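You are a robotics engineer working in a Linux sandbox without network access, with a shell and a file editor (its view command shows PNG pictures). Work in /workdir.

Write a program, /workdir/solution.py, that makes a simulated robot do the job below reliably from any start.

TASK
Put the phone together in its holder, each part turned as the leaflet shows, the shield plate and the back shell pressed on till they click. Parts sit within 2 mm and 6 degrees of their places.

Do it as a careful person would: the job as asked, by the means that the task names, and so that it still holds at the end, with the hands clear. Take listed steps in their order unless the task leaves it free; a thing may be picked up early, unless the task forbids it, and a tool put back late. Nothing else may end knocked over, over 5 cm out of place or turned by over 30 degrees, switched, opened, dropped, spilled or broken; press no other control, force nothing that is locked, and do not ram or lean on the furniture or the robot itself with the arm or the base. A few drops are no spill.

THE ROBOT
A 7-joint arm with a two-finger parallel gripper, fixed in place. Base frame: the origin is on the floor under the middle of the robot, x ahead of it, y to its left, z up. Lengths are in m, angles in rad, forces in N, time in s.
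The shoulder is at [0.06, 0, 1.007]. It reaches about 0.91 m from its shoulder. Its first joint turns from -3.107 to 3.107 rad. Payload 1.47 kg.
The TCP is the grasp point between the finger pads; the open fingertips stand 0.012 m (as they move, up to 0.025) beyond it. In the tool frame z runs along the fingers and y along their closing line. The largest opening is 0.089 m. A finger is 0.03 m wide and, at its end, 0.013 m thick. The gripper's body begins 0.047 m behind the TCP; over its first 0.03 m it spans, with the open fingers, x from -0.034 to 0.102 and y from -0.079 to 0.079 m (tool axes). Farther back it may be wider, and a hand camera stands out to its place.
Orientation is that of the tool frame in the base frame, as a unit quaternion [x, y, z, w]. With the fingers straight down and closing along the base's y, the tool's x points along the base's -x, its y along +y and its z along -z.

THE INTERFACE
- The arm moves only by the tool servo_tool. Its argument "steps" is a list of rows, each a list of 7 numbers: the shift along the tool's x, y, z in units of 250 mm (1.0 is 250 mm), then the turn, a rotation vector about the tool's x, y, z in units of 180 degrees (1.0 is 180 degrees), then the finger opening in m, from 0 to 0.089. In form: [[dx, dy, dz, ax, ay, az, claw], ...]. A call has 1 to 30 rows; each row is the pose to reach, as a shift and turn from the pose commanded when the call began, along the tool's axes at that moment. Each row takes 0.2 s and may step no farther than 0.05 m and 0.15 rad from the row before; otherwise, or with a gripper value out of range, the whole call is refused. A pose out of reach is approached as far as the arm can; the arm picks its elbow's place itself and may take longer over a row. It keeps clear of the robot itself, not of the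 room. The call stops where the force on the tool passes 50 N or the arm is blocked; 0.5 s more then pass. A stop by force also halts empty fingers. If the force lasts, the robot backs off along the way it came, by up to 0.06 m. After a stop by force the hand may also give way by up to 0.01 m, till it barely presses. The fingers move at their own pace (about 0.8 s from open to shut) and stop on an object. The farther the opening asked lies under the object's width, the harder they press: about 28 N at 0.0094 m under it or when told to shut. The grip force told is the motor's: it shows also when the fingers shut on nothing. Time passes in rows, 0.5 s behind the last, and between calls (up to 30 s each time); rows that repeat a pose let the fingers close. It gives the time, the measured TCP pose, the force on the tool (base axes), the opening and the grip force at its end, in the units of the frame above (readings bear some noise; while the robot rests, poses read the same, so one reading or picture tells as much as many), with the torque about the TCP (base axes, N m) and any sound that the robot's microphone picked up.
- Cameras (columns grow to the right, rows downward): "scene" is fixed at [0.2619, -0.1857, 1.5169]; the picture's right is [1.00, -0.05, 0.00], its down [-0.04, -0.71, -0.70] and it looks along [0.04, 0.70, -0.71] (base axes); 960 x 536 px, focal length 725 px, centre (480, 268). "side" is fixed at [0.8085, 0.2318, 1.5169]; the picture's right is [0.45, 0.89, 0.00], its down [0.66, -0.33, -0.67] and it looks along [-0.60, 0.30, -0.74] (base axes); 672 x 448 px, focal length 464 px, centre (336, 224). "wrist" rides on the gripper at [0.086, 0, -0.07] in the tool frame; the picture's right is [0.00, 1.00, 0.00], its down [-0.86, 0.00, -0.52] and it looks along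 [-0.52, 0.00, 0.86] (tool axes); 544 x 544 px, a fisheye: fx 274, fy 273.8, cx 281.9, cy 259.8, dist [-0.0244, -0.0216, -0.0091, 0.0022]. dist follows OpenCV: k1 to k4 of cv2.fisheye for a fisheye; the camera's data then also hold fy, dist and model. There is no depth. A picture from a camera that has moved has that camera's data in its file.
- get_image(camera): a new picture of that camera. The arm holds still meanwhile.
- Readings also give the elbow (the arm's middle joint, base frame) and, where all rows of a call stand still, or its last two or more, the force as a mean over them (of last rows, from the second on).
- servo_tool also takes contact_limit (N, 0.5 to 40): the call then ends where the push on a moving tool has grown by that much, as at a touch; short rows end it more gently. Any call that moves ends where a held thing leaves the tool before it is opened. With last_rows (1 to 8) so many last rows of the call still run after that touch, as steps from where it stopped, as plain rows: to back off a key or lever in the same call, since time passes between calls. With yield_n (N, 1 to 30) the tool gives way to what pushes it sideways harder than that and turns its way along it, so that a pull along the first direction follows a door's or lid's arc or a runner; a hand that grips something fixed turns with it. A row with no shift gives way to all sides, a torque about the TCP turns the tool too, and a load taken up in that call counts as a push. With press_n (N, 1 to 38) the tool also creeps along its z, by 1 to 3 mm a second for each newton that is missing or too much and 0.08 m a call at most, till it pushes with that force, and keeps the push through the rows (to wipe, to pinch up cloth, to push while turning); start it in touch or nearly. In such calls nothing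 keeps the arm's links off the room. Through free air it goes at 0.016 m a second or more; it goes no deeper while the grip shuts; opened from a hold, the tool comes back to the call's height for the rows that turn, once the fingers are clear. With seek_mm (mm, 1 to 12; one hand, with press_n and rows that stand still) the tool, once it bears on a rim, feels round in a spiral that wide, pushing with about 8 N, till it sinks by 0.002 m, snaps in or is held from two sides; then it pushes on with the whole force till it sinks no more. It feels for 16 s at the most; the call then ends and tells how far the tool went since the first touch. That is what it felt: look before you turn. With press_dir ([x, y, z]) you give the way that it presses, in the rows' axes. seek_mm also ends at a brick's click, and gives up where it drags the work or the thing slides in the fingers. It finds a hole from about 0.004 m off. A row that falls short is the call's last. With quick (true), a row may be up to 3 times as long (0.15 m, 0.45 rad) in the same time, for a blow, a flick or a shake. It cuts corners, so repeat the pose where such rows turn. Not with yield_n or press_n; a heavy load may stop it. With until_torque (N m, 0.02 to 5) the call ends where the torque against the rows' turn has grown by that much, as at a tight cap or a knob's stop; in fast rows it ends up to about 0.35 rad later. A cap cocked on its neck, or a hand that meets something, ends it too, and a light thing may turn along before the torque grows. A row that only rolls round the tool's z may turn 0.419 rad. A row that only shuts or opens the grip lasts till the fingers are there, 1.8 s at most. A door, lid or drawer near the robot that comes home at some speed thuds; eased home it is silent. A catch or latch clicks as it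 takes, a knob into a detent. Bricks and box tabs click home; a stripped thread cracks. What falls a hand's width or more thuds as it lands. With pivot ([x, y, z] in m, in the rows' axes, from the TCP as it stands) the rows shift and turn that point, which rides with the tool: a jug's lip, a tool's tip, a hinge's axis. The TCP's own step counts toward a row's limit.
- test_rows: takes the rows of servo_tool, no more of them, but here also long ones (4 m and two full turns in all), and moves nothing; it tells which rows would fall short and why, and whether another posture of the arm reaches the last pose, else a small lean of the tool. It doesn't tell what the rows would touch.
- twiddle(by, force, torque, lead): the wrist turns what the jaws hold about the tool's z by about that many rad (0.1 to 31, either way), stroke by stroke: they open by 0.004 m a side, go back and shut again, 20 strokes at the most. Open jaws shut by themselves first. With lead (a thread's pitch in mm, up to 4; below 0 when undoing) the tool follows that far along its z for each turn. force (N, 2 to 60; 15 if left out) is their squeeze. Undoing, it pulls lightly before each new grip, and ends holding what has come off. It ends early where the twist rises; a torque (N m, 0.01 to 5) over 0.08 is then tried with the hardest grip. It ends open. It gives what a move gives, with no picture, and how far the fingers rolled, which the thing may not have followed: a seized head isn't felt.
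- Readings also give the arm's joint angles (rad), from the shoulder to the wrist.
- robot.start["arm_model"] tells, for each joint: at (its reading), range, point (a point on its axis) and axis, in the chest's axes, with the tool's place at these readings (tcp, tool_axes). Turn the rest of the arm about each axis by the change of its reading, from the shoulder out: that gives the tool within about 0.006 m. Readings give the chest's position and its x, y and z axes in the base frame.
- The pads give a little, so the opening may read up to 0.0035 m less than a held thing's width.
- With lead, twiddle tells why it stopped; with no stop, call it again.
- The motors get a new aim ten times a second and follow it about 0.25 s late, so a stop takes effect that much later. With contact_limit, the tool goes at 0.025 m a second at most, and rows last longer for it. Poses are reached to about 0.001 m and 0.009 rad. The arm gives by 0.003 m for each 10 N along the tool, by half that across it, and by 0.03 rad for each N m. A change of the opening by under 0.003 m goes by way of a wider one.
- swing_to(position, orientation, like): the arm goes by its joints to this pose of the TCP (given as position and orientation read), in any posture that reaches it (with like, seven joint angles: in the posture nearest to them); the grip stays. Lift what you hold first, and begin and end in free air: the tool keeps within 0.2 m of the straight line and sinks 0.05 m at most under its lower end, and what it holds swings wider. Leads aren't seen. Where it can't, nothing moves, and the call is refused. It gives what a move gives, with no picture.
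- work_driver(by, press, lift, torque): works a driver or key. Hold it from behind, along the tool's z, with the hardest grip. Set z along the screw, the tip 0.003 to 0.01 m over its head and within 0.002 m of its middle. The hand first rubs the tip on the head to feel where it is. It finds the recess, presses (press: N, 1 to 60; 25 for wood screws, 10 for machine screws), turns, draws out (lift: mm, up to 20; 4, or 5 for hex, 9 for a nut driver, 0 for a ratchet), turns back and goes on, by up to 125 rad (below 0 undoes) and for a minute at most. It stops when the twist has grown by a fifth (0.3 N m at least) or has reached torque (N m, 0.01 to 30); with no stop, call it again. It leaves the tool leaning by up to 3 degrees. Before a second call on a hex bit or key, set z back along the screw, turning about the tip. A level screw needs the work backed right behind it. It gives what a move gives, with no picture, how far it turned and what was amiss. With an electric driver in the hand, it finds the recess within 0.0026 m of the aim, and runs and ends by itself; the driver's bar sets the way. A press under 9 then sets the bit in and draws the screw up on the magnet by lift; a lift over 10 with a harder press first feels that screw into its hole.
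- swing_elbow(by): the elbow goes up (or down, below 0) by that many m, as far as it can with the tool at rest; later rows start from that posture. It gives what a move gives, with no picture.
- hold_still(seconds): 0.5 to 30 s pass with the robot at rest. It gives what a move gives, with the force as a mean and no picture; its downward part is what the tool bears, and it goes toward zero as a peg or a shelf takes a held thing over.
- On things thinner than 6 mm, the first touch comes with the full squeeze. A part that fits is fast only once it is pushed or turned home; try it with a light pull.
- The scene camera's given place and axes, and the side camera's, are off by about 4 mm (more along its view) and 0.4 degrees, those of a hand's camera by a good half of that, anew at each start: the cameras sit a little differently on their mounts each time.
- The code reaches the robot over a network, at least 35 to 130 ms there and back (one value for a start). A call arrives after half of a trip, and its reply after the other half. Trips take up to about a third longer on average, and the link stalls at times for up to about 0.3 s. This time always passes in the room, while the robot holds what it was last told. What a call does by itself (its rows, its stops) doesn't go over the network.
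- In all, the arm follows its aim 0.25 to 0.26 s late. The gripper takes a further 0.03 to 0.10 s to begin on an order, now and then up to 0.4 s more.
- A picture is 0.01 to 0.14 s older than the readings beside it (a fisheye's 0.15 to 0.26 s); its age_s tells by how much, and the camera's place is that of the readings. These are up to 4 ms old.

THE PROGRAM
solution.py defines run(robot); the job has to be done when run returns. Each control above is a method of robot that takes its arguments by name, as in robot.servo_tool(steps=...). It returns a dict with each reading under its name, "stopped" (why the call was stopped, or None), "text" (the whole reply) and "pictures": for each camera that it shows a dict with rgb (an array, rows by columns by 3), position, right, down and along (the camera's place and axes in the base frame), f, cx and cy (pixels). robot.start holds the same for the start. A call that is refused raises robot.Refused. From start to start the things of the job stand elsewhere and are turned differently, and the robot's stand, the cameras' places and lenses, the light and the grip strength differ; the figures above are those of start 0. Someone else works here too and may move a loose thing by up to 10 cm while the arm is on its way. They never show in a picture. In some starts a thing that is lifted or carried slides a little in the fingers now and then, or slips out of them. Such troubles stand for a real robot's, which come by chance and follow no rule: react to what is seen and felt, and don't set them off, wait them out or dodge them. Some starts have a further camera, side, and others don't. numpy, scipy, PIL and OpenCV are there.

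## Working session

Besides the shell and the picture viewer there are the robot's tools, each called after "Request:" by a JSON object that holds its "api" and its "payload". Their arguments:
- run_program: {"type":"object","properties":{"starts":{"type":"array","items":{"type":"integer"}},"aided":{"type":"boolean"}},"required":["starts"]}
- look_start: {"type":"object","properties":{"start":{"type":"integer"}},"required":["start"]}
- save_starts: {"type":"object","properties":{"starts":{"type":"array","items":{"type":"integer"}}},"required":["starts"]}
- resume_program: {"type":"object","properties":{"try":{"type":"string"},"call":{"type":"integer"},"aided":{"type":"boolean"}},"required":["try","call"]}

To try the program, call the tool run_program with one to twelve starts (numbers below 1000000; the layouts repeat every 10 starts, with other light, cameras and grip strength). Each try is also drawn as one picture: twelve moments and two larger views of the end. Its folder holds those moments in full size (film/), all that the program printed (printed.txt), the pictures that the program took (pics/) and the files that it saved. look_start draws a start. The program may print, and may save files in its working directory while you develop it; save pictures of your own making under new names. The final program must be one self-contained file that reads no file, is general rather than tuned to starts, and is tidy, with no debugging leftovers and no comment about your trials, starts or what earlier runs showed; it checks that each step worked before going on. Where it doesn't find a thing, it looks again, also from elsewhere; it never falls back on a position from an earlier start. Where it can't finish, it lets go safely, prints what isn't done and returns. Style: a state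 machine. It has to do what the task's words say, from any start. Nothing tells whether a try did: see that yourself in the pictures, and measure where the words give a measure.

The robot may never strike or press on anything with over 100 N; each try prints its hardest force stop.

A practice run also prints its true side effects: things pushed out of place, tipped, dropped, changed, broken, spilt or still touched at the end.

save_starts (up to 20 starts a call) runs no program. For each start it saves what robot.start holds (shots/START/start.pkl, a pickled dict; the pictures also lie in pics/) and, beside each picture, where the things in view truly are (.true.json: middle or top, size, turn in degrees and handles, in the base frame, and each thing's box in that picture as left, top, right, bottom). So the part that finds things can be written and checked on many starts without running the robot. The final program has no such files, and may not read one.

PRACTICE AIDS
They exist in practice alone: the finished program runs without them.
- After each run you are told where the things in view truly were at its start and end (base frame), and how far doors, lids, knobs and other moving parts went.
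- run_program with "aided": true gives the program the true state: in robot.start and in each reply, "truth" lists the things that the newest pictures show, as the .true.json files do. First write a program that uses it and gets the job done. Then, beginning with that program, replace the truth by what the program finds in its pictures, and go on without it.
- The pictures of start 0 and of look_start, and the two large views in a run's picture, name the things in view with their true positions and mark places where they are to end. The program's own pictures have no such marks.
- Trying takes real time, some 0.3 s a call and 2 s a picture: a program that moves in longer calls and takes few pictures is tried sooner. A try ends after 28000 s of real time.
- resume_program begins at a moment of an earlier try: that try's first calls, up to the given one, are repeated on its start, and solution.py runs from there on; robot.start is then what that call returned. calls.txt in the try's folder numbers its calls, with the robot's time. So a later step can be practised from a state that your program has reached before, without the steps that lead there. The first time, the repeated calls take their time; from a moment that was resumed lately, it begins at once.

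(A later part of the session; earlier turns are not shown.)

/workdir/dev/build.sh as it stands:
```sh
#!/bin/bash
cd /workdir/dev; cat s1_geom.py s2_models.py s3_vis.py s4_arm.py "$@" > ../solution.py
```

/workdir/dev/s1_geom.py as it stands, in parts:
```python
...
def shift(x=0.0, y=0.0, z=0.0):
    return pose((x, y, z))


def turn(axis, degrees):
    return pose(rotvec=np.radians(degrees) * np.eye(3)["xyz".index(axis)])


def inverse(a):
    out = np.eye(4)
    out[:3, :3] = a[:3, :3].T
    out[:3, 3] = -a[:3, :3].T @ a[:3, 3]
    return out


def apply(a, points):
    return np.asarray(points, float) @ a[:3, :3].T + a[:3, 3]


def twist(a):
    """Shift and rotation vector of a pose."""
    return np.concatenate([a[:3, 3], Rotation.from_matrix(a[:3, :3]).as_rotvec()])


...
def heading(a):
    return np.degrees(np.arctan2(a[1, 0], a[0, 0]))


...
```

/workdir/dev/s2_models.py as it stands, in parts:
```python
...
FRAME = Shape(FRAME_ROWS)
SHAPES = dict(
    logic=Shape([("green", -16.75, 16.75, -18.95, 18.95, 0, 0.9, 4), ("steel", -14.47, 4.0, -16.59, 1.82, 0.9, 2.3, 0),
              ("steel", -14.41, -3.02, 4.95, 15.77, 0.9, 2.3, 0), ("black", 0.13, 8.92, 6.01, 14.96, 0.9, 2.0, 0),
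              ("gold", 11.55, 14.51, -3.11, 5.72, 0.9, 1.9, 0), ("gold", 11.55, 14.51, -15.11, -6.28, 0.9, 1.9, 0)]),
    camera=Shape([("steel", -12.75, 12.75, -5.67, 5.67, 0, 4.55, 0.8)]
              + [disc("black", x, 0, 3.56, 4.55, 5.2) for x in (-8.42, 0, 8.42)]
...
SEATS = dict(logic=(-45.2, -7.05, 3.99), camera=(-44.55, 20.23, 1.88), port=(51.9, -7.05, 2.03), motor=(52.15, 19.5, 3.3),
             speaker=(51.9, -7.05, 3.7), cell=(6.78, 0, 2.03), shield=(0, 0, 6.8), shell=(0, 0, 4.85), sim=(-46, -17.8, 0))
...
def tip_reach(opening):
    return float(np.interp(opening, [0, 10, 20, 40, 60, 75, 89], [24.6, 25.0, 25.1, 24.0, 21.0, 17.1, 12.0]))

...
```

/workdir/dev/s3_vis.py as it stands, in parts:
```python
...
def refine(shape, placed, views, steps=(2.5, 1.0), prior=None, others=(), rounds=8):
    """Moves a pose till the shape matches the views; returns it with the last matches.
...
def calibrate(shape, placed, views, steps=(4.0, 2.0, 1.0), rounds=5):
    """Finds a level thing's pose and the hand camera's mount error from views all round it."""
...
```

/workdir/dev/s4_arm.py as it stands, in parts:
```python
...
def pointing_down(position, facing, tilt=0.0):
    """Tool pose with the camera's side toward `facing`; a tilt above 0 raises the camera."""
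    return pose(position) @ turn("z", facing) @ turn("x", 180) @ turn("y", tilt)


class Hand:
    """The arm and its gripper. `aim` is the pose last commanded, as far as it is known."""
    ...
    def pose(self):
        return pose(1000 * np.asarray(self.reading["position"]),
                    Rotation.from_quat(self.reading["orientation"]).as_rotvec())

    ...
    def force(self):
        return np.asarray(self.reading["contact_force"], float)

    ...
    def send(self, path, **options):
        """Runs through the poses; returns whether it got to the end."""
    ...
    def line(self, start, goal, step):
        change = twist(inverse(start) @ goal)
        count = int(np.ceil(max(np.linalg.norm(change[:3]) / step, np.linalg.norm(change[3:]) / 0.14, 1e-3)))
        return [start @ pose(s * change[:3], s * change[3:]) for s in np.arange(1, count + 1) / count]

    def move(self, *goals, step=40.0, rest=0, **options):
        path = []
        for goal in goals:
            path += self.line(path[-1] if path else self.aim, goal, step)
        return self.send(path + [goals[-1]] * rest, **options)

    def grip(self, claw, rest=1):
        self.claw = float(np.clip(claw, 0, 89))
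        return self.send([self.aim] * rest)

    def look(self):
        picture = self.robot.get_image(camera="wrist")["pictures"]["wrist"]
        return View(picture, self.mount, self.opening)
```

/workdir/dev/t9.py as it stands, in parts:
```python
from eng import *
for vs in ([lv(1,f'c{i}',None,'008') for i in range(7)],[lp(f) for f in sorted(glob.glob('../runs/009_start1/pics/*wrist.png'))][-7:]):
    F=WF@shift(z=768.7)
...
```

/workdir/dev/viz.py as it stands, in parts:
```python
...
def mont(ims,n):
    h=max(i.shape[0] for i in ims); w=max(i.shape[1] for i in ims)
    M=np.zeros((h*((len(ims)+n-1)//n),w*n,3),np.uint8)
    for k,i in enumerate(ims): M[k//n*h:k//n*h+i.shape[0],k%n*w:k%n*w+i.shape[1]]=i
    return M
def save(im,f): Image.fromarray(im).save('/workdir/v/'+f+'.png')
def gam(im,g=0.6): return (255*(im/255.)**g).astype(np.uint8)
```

```bash
cd /workdir/dev; python - <<'EOF'
s=open('s4_arm.py').read()
s=s.replace('''    def grip(self''','''    def settle(self, goal, across=0.2, up=0.3, tries=30):
        """The joints move in small jumps: aims anew till the reading is close to the goal."""
        for k in range(tries):
            error = twist(inverse(self.pose) @ goal)
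            slack = 1 + max(0, k - 12) / 12
            if (np.abs(error) < slack * np.array([across, across, up, 0.008, 0.008, across / 60])).all():
                return True
            wobble = 0.002 * np.array([np.sin(2.4 * k), np.cos(1.7 * k), 0])
            if not self.send([self.aim @ pose(0.7 * error[:3], 0.5 * error[3:] + wobble)]):
                return False
        return False

    def touch(self, goal, limit=2.0, step=1.5):
        """Creeps toward the goal; returns whether the hand met something on the way."""
        return not self.move(goal, step=step, contact_limit=limit)

    def grip(self''')
open('s4_arm.py','w').write(s)
EOF
cat > exc.py <<'EOF'
import pickle,time
np.set_printoptions(precision=2,suppress=True,linewidth=170)
WF=pose((283,467,0))@turn('z',-45)
D6=np.array([1,1,1,57.3,57.3,57.3])
def wt(T): return twist(inverse(WF)@T)*D6
def rel(A,B): return twist(inverse(A)@B)*D6
def camat(u,v,z,phi,t=0):
    T=pointing_down(apply(WF,[u,v,z]),phi,t); return T@shift(-85.7,0,70)
def q(ms): return np.array([m.unexplained/max(m.detail,1e-6) for m in ms])
def snd(h): return [l for l in h.reading['text'].split('\n') if not l.split(':')[0] in ('clock','position','orientation','contact_force','ft_torque','grip_width','grasp_force','joint angles','elbow','chest position','chest axes',"joints allow a turn about the tool's z of")]
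def tipz(h): return h.pose[2,3]-tip_reach(h.opening)
def cal(h):
    vs=[]; h.move(camat(-50,0,1000,135))
    for a in [(-50,0,890,135),(0,-10,890,210),(0,-90,860,210,-20),(0,0,920,130,30),(0,10,890,45),(50,0,890,-30),(0,70,890,45)]:
        h.move(camat(*a),rest=5); vs.append(h.look())
    F,h.mount,ms=calibrate(FRAME,WF@shift(z=768.7),vs); print('frame',wt(F),twist(h.mount),q(ms))
    return pose(F[:3,3])@turn('z',heading(F))
def grasp(P,facing,depth,width,along=0):
    return P@shift(z=depth+tip_reach(width))@turn('z',facing)@shift(along)@turn('x',180)
def via(h,G,z=835,**kw):
    a,b=h.aim.copy(),G.copy(); a[2,3]=max(a[2,3],z); b[2,3]=max(b[2,3],z)
    f0,f1=(heading(a)+90)%360,(heading(b)+90)%360
    m=pointing_down((a[:3,3]+b[:3,3])/2,(f0+f1)/2-90)
    h.move(a,m,b,step=30); return h.move(G,step=15,**kw)
def pick(h,name,P,facing,depth,squeeze=4,along=0):
    sh=SHAPES[name]; w=sh.size[1 if facing%180==0 else 0]
    G=grasp(P,facing,depth,w,along); h.claw=89
    via(h,shift(z=35)@G,rest=5); vs=[h.look()]
    h.move(shift(z=35)@G@shift(-75),rest=5); vs.append(h.look())
    P,ms=refine(sh,P,vs,prior=(P,[5,5,1,.02,.02,.3])); print(name,'at',wt(P),q(ms))
    P=pose([*P[:2,3],(745 if P[2,3]<749 else 754-(.6 if name=='sim' else 0))])@turn('z',heading(P))
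    G=grasp(P,facing,depth,w,along); h.claw=w+7
    h.move(shift(z=15)@G); h.move(shift(z=2)@G,step=5); h.move(G,step=1); h.settle(G,.5,.2)
    print(' before',rel(G,h.pose),h.force,h.opening)
    h.grip(w-squeeze,4); print(' gripped',rel(G,h.pose),h.force,h.opening,h.reading['grasp_force'],snd(h))
    H=inverse(h.pose)@P
    h.move(shift(z=12)@h.aim,step=4,rest=4); v=h.look()
    T,ms=refine(sh,h.pose@H,[v],(1.5,1.),prior=(h.pose@H,[2,2,.3,.05,.05,.1])); H2=inverse(h.pose)@T
    print(' lifted',h.opening,h.reading['grasp_force'],rel(H,H2),q(ms),snd(h))
    return H2
def place(h,name,H,F,gap=.3):
    sh=SHAPES[name]; S=F@shift(*SEATS[name]); G=S@inverse(H)
    G=pointing_down(G[:3,3],heading(G)); G[2,3]=max(F[2,3]+7.78+gap+tip_reach(h.opening+5),G[2,3]+.3) if name!='shell' else G[2,3]+2
    hov=shift(z=6)@G
    via(h,hov,rest=5); v=h.look(); hp=h.pose
    T,ms=refine(sh,hp@H,[v],(1.5,1.),prior=(hp@H,[2,2,.3,.05,.05,.1]))
    F2,m2=refine(FRAME,F,[v],(1.,),prior=(F,[.5,.5,.3,.002,.002,.005]),others=[(sh,T)])
    print(' hover: hand',rel(H,inverse(hp)@T),q(ms),'frame',rel(F,F2),q(m2))
    H=inverse(hp)@T; S=F2@shift(*SEATS[name]); z=G[2,3]
    G=pointing_down([0,0,z],heading(S@inverse(H))); G[:2,3]+=S[:2,3]-(G@H)[:2,3]
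    h.move(shift(z=2.5)@G,step=2); h.settle(shift(z=2.5)@G,.4,.6); h.move(G,step=1); t=h.reading['clock']; ok=h.settle(G)
    print(' release at',rel(S,h.pose@H),ok,round(h.reading['clock']-t),h.force)
    h.grip(h.opening+6,4); print(' released',rel(G,h.pose),snd(h))
    h.claw=89; h.move(shift(z=20)@G,step=10,rest=5); vs=[h.look()]
    h.move(shift(z=30)@G@shift(-75),rest=5); vs.append(h.look())
    T,ms=refine(sh,S,vs,others=[(FRAME,F)] if name not in('shield','shell') else ()); print(' RESULT',name,rel(S,T),q(ms))
EOF
cat > ex10.py <<'EOF'
def run(robot):
    h=Hand(robot); F=cal(h)
    h.claw=0; G=grasp(F@shift(7,0,2.03),180,0,0); via(h,shift(z=4)@G); print(h.touch(shift(z=-3)@G),tipz(h),F[2,3]+2.03,h.force)
    h.claw=0; G=grasp(WF@shift(-205,50,745),180,0,0); via(h,shift(z=4)@G); print(h.touch(shift(z=-3)@G),tipz(h),h.force)
    pickle.dump((F,h.mount),open('cal.pkl','wb'))
    for name,(u,v,z,y),facing,depth in [('logic',(-250,40,754,0),180,-.5),('camera',(-204,-11,745,-28),180,1.5),('port',(-250,-34,754,0),90,-.5),('motor',(-212,-55,745,0),180,1),('speaker',(-165,-33,754,0),90,0),('cell',(209,-120,754,-3),180,1)]:
        H=pick(h,name,WF@shift(u,v,z)@turn('z',y),facing,depth); place(h,name,H,F)
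    via(h,camat(0,0,900,135),rest=5); h.look()
EOF
./build.sh exc.py ex10.py
```

```text
(no output)
```

Request:
{"api": "run_program", "payload": {"starts": [2]}}

```text
start 2: the program ran to its end; ended at 398 s after 371 calls; force stops 0; side effects: none; picture: runs/012_start2/film.png
truly, at the start (base frame, m): logic board middle [0.134, 0.672, 0.755], turned -45.0 degrees; camera block middle [0.131, 0.603, 0.748], turned -73.0 degrees; port board middle [0.082, 0.62, 0.755], turned -45.0 degrees; coin motor middle [0.094, 0.578, 0.747], turned -44.0 degrees; small loudspeaker middle [0.143, 0.56, 0.755], turned -45.0 degrees; pouch cell middle [0.346, 0.234, 0.756], turned -48.0 degrees; sim carrier middle [0.057, 0.545, 0.746], turned -47.0 degrees; shield plate middle [0.403, 0.307, 0.755], turned -53.0 degrees; back shell middle [0.473, 0.359, 0.756], turned -45.0 degrees; empty phone frame middle [0.283, 0.467, 0.772], turned -45.0 degrees
truly, at the end (base frame, m): logic board middle [0.245, 0.483, 0.778], turned -5.0 degrees; camera block middle [0.266, 0.513, 0.774], turned -45.0 degrees; port board middle [0.315, 0.425, 0.772], turned -45.0 degrees; coin motor middle [0.16, 0.606, 0.747], turned -78.0 degrees; small loudspeaker middle [0.155, 0.547, 0.746], turned -45.0 degrees; pouch cell middle [0.287, 0.462, 0.777], turned -44.0 degrees; sim carrier middle [0.057, 0.545, 0.746], turned -47.0 degrees; shield plate middle [0.403, 0.307, 0.755], turned -53.0 degrees; back shell middle [0.473, 0.359, 0.756], turned -45.0 degrees; empty phone frame middle [0.283, 0.467, 0.772], turned -45.0 degrees; leaflet middle [0.396, 0.708, 0.873], turned -47.0 degrees; sticky notes middle [0.756, 0.516, 0.745], turned -28.0 degrees
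 -0.06, 0.05]']
 lifted 19.900000000000002 11.0 [ 0.38  0.18 -0.03  1.11 -0.11  1.14] [0.44] ['mean force: [0.17, 0.04, -0.04]']
 hover: hand [-0.22 -0.25  0.   -0.29 -0.5   0.48] [0.68] frame [ 0.03  0.03 -0.4   0.04 -0.07  0.47] [0.81]
 release at [ 0.24 -0.13  6.93  0.42 -0.52  0.09] True 12 [ 1.4 -1.4  6. ]
 released [-0.12  0.24 -0.25 -0.11 -0.04 -0.08] ['mean force: [-0.1, 0.32, 0.06]']
 RESULT port [ 0.7  -0.1   1.04 -0.12  1.62 -0.54] [0.5  0.56]
motor at [-211.97  -55.79  744.47   -0.61    0.55  -23.86] [0.26 0.26]
 before [-0.23 -0.06 -0.    0.13  0.19 -0.05] [ 0.5 -0.7  0.3] 16.6
 gripped [-0.06  0.33 -0.1   0.06  0.09 -0.21] [ 1.  -0.5  0.8] 10.4 10.2 ['mean force: [0.04, 0.12, 0.03]']
 lifted 10.4 10.7 [-0.61  0.32 -0.04 -0.78  5.06  1.66] [0.2] ['mean force: [-0.23, -0.19, -0.15]']
 hover: hand [ 1.41  0.07  0.05  0.01 -0.43  0.13] [0.64] frame [ 0.56  0.18  0.2   0.03  0.22 -0.18] [0.73]
 release at [-0.04 -0.08  3.53 -0.8   4.4   0.  ] True 4 [ 0.  -0.9  3.5]
 released [-0.05  0.76 -0.13 -0.14 -0.32 -0.04] ['mean force: [-0.52, -0.22, 3.47]']
 RESULT motor [-0.18 -1.85  2.83 -0.11 26.54 -1.02] [0.43 0.64]
speaker at [-164.96  -33.24  753.9     0.48    0.2     0.05] [0.12 0.12]
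 before [-0.14 -0.22  0.2   0.04 -0.11 -0.08] [-0.5  0.2 -0.6] 26.4
 gripped [-0.42  0.2  -0.2   0.38  0.28 -0.08] [-0.4 -0.4  0.5] 15.6 0.1 ['mean force: [-0.19, -0.13, -0.11]']
 lifted 15.6 0.0 [-0.9  -0.9  -0.03  1.44 -2.46  9.56] [2.31] ['mean force: [0.0, -0.05, 0.1]']
 hover: hand [-2.34  0.94  0.02  2.74  0.28 -0.35] [0.94] frame [ 0.16  0.14 -0.45 -0.   -0.06 -0.05] [0.8]
 release at [-0.01 -0.05  4.64  3.8  -2.5   0.16] True 14 [ 2. -1.  5.]
 released [-0.31  0.13 -0.41  0.11  0.04 -0.21] ['mean force: [-0.06, 0.08, 0.22]']
 RESULT speaker [  0.34  -0.87   1.8  -13.42  12.45  10.86] [0.97 1.05]
cell at [ 209.44 -120.31  753.47   -0.23    0.39   -3.18] [0.4  0.51]
 before [-0.26  0.54 -0.07 -0.31  0.14  0.34] [0.2 0.2 0. ] 58.9
 gripped [-0.26  0.54 -0.07 -0.31  0.14  0.34] [ 0.3 -0.7 -0.4] 51.9 11.0 ['mean force: [0.01, -0.02, 0.04]']
 lifted 51.9 11.1 [-0.03  0.51 -0.05 -0.39  0.56 -0.4 ] [0.45] ['mean force: [0.03, -0.06, -0.22]']
 hover: hand [ 0.5   0.21 -0.12 -0.27 -0.32 -0.27] [0.51] frame [ 0.46 -0.18 -0.22 -0.05  0.06  0.  ] [0.76]
 release at [-0.16  0.29  4.88 -0.97  0.14  0.05] True 22 [-3.3  3.3 27.5]
 released [-0.03  0.17 -1.21  0.04  0.11 -0.06] ['mean force: [0.32, -0.06, -0.06]']
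 RESULT cell [-0.61 -0.35  4.46 -3.38  4.71  1.29] [0.5  0.62]
```

```bash
cd /workdir; head -24 runs/012_start2/printed.txt; ls runs/012_start2/pics | grep png | tr '\n' ' '; cat > dev/sheet.py <<'EOF'
import sys,glob,cv2,numpy as np
from PIL import Image
from viz import *
d=glob.glob(f'/workdir/runs/{sys.argv[1]}*')[0]; a,b=int(sys.argv[2]),int(sys.argv[3]); 
crop=[int(x) for x in sys.argv[4].split(',')] if len(sys.argv)>4 else [0,544,0,544]; sc=float(sys.argv[5]) if len(sys.argv)>5 else .6
fs=sorted(glob.glob(d+'/pics/*wrist.png'),key=lambda f:int(f.split('/')[-1].split('_')[0]))[a:b]; ims=[]
for k,f in enumerate(fs):
    im=gam(np.array(Image.open(f).convert('RGB'))[crop[2]:crop[3],crop[0]:crop[1]],.75); im=cv2.resize(im,None,fx=sc,fy=sc,interpolation=cv2.INTER_CUBIC if sc>1 else cv2.INTER_AREA)
    cv2.putText(im,f"{a+k}:{f.split('/')[-1][:4]}",(3,14),0,.5,(255,255,0),1); ims.append(im)
save(mont(ims,max(1,1400//ims[0].shape[1])),'a')
EOF
cd dev; python sheet.py 012 8 44 160,400,200,420 0.95
```

```text
frame [ -0.15  -0.45 768.54   0.01   0.03   0.09] [ 3.08  0.48 -4.27 -0.    0.    0.  ] [0.41 0.48 0.49 0.37 0.48 0.43 0.54]
True 770.692 770.5703565178621 [-0.1 -0.3  0.7]
True 744.692 [-0.4  0.3  0.6]
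logic at [-250.     39.57  753.78   -0.03   -0.79    0.17] [0.34 0.23]
 before [-0.39  0.45  0.12 -0.04 -0.11 -0.16] [0.3 0.  0.4] 45.0
 gripped [-0.04  0.24  0.12  0.    0.   -0.16] [ 0.1  0.  -0.1] 38.4 11.0 ['mean force: [0.02, -0.01, -0.01]']
 lifted 38.4 11.0 [ 0.04  0.23 -0.34 -0.65 -0.29  0.14] [0.41] ['mean force: [0.14, 0.03, -0.09]']
 hover: hand [0.05 0.97 0.02 3.06 8.49 3.55] [0.91] frame [ 0.19  0.09  0.03 -0.07 -0.14 -0.06] [0.62]
 release at [0.16 0.32 4.31 2.9  8.47 0.06] True 21 [ 4.4 -3.  47.2]
 released [ -3.81 -14.19  28.81   2.27  -1.65  -0.14] ['mean force: [0.87, 0.49, 8.57]']
 RESULT logic [-3.34  1.81  3.6  -0.8   3.22 31.99] [0.33 0.23]
camera at [-203.58  -11.21  744.51   -0.17   -0.51  -27.74] [0.16 0.21]
 before [-0.02 -0.03  0.01  0.23  0.12 -0.14] [-1.1  0.2 -0.7] 19.0
 gripped [ 0.36  0.09 -0.09  0.23  0.12 -0.14] [-0.7  0.2 -0.6] 11.5 13.2 ['mean force: [-0.11, 0.04, -0.08]']
 lifted 11.5 12.5 [-0.03 -0.6   0.07  2.4  -2.05  0.46] [0.57] ['mean force: [-0.08, -0.06, 0.06]']
 hover: hand [-0.33  0.09 -0.   -3.09  3.35  0.84] [0.42] frame [ 0.04 -0.22 -0.03  0.09 -0.02 -0.25] [0.93]
 release at [-0.34  0.32  5.26 -0.76  1.34 -0.09] True 19 [ 3.   2.2 29.3]
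 released [ 0.47 -0.1  -2.21  0.24  0.27  0.08] ['mean force: [0.3, 0.2, 1.29]']
 RESULT camera [ -0.27  -1.74   2.5  -12.26   0.44   0.17] [0.48 0.33]
port at [-250.14  -33.33  753.97    0.76    0.42    0.  ] [0.38 0.35]
 before [ 0.59 -0.11  0.2  -0.19  0.17 -0.02] [ 0.  -0.1 -1. ] 26.3
 gripped [ 0.52 -0.03  0.3  -0.19  0.17 -0.02] [ 0.1 -0.6 -1. ] 19.900000000000002 10.9 ['mean force: [-0.11, -0.06, 0.05]']
 lifted 19.900000000000002 11.0 [ 0.38  0.18 -0.03  1.11 -0.11  1.14] [0.44] ['mean force: [0.17, 0.04, -0.04]']
 hover: hand [-0.22 -0.25  0.   -0.29 -0.5   0.48] [0.68] frame [ 0.03  0.03 -0.4   0.04 -0.07  0.47] [0.81]
000_scene.png 000_side.png 000_wrist.png 003_wrist.png 006_wrist.png 008_wrist.png 011_wrist.png 013_wrist.png 016_wrist.png 018_wrist.png 030_wrist.png 032_wrist.png 051_wrist.png 055_wrist.png 096_wrist.png 098_wrist.png 102_wrist.png 104_wrist.png 117_wrist.png 120_wrist.png 168_wrist.png 170_wrist.png 174_wrist.png 176_wrist.png 203_wrist.png 207_wrist.png 232_wrist.png 234_wrist.png 237_wrist.png 239_wrist.png 250_wrist.png 255_wrist.png 272_wrist.png 274_wrist.png 277_wrist.png 279_wrist.png 296_wrist.png 300_wrist.png 333_wrist.png 336_wrist.png 339_wrist.png 341_wrist.png 365_wrist.png 368_wrist.png 406_wrist.png 408_wrist.png 411_wrist.png 
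```

View /workdir/v/a.png

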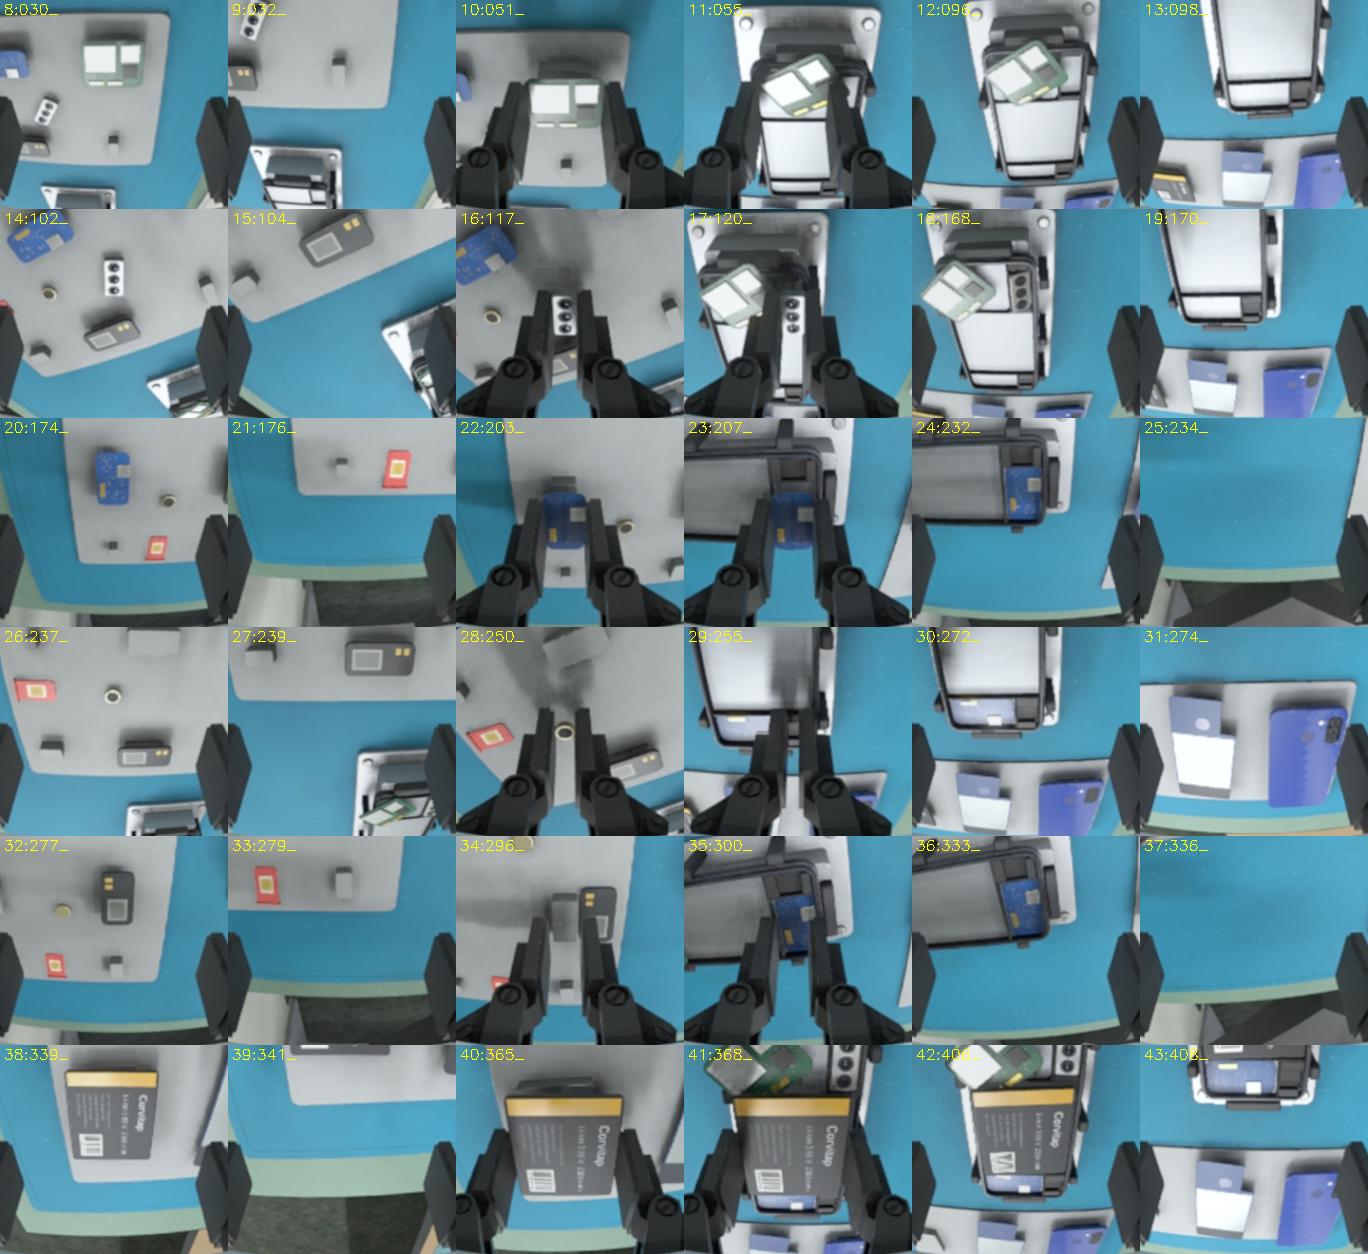

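```bash
cd /workdir; sed -n 40,52p runs/012_start2/calls.txt; sed -n 218,228p runs/012_start2/calls.txt; ls runs/012_start2 runs/012_start2/film
```

```text
40 62.8 s servo_tool
41 65.0 s servo_tool
42 65.1 s get_image
43 68.0 s servo_tool
44 70.0 s servo_tool
45 70.0 s get_image
46 71.5 s servo_tool
47 72.3 s servo_tool
48 73.0 s servo_tool
49 73.8 s servo_tool
50 74.8 s servo_tool
51 75.5 s servo_tool
52 76.3 s servo_tool
218 244.2 s servo_tool
219 244.2 s get_image
220 245.6 s servo_tool
221 250.1 s servo_tool
222 251.3 s servo_tool
223 251.4 s get_image
224 253.1 s servo_tool
225 253.9 s servo_tool
226 254.6 s servo_tool
227 255.4 s servo_tool
228 256.2 s servo_tool
runs/012_start2:
cal.pkl
calls.txt
film
film.png
pics
printed.txt
solution.py

runs/012_start2/film:
00_0s.png
01_34s.png
02_52s.png
03_74s.png
04_96s.png
05_122s.png
06_145s.png
07_181s.png
08_224s.png
09_279s.png
10_327s.png
11_398s.png
```

View /workdir/runs/012_start2/film.png

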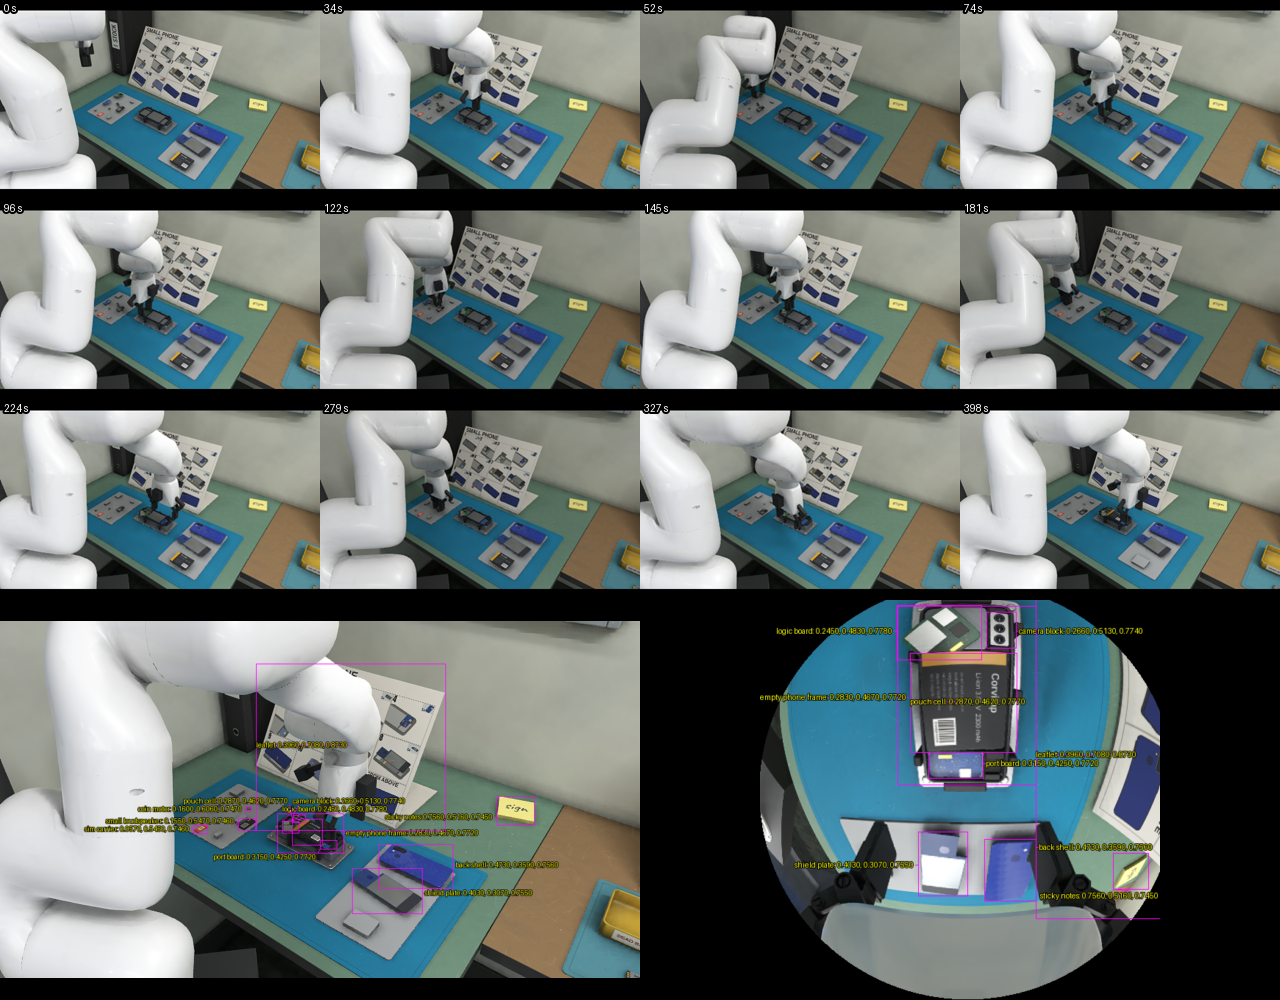

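```bash
cd /workdir/dev; cat > ex11.py <<'EOF'
def run(robot):
    h=Hand(robot); h.claw=33.9
    a=h.aim.copy(); a[2,3]=835; b=a.copy(); b[:2,3]=apply(WF,[-45,-7,0])[:2]; c=b.copy(); c[2,3]=807
    for p in h.line(h.aim,a,15)+h.line(a,b,30)+h.line(b,c,10):
        h.send([p]); print(h.reading['clock'],wt(h.pose)[:3],h.opening,h.reading['grasp_force'],snd(h))
    for k in range(5):
        h.send([h.aim]*5); print(h.reading['clock'],wt(h.pose)[:3],h.opening,h.reading['grasp_force'],snd(h))
    h.look()
EOF
./build.sh exc.py ex11.py
```

```text
(no output)
```

Request:
{"api": "resume_program", "payload": {"try": "012_start2", "call": 41}}

```text
start 2: the program ran to its end; ended at 84 s after 21 calls; force stops 0; side effects: none; picture: runs/013_start2/film.png
truly, at the start (base frame, m): logic board middle [0.134, 0.672, 0.755], turned -45.0 degrees; camera block middle [0.131, 0.603, 0.748], turned -73.0 degrees; port board middle [0.082, 0.62, 0.755], turned -45.0 degrees; coin motor middle [0.094, 0.578, 0.747], turned -44.0 degrees; small loudspeaker middle [0.143, 0.56, 0.755], turned -45.0 degrees; pouch cell middle [0.346, 0.234, 0.756], turned -48.0 degrees; sim carrier middle [0.057, 0.545, 0.746], turned -47.0 degrees; shield plate middle [0.403, 0.307, 0.755], turned -53.0 degrees; back shell middle [0.473, 0.359, 0.756], turned -45.0 degrees; empty phone frame middle [0.283, 0.467, 0.772], turned -45.0 degrees
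truly, at the end (base frame, m): logic board middle [0.164, 0.525, 0.746], turned 73.0 degrees; camera block middle [0.131, 0.603, 0.748], turned -73.0 degrees; port board middle [0.082, 0.62, 0.755], turned -45.0 degrees; coin motor middle [0.094, 0.578, 0.747], turned -44.0 degrees; small loudspeaker middle [0.143, 0.56, 0.755], turned -45.0 degrees; pouch cell middle [0.346, 0.234, 0.756], turned -48.0 degrees; sim carrier middle [0.057, 0.545, 0.746], turned -47.0 degrees; shield plate middle [0.403, 0.307, 0.755], turned -53.0 degrees; back shell middle [0.473, 0.359, 0.756], turned -45.0 degrees; empty phone frame middle [0.283, 0.467, 0.772], turned -45.0 degrees; leaflet middle [0.396, 0.708, 0.873], turned -47.0 degrees
63.8 [-249.4    39.53  800.4 ] 38.0 10.8 []
64.5 [-250.25   40.23  811.4 ] 38.0 10.7 []
65.3 [-249.04   40.16  822.4 ] 38.0 10.8 []
66.1 [-249.54   39.39  834.  ] 38.0 11.1 []
67.0 [-223.66   33.45  835.1 ] 38.0 10.7 []
67.8 [-199.19   28.21  836.2 ] 38.0 11.0 []
68.7 [-172.96   22.06  837.1 ] 38.0 11.1 []
69.6 [-148.07   15.7   835.9 ] 38.0 10.5 []
70.8 [-123.25    8.27  836.1 ] 33.9 0.0 ['stopped in row 1: the held thing left the tool; the commanded pose is now the measured one']
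71.8 [-96.38   3.89 835.2 ] 33.9 0.1 []
72.7 [-71.63  -1.34 834.6 ] 33.9 0.0 []
73.5 [-46.81  -8.63 835.2 ] 33.9 0.0 []
74.2 [-45.61  -8.13 825.7 ] 33.9 0.0 []
75.0 [-45.25  -8.77 816.9 ] 33.9 0.1 []
75.8 [-45.4   -7.92 807.5 ] 33.9 0.0 []
77.3 [-45.4   -7.92 807.8 ] 33.9 0.1 ['mean force: [0.04, -0.07, -0.09]']
78.9 [-45.4   -7.92 807.8 ] 33.9 0.2 ['mean force: [-0.02, 0.21, -0.09]']
80.5 [-45.4   -7.92 807.8 ] 33.9 0.0 ['mean force: [-0.2, 0.04, 0.07]']
82.1 [-45.4   -7.92 807.8 ] 33.9 0.0 ['mean force: [0.04, 0.09, 0.18]']
83.7 [-45.4   -7.92 807.8 ] 33.9 0.1 ['mean force: [0.01, 0.21, 0.06]']
```

```bash
cd /workdir/dev; python - <<'EOF'
s=open('s4_arm.py').read()
s=s.replace('''                return True
            wobble''','''                return True
            if self.force[2] > 2.5 and error[2] > 0:
                error[2] = -0.3
            wobble''')
open('s4_arm.py','w').write(s)
s=open('exc.py').read()
s=s.replace("F[2,3]+7.78+gap","F[2,3]+8.2+gap").replace("    h.move(a,m,b,step=30); return h.move(G,step=15,**kw)","    if not h.move(a,m,b,step=30): print('  !!',snd(h),wt(h.pose)[:3],h.reading['clock'])\n    if not h.move(G,step=15,**kw): print('  !!',snd(h),wt(h.pose)[:3],h.reading['clock'])")
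s=s.replace("    via(h,hov,rest=5); v=h.look(); hp=h.pose","    via(h,hov,rest=5)\n    if h.reading['grasp_force']<3: print('LOST',name); h.claw=89; return\n    v=h.look(); hp=h.pose")
s=s.replace("    h.move(shift(z=35)@G@shift(-75),rest=5); vs.append(h.look())\n","").replace("    h.move(shift(z=30)@G@shift(-75),rest=5); vs.append(h.look())\n","")
s=s.replace("print(' lifted',","print(' lifted',h.reading['clock'],")
open('exc.py','w').write(s)
EOF
./build.sh exc.py ex10.py
```

```text
(no output)
```

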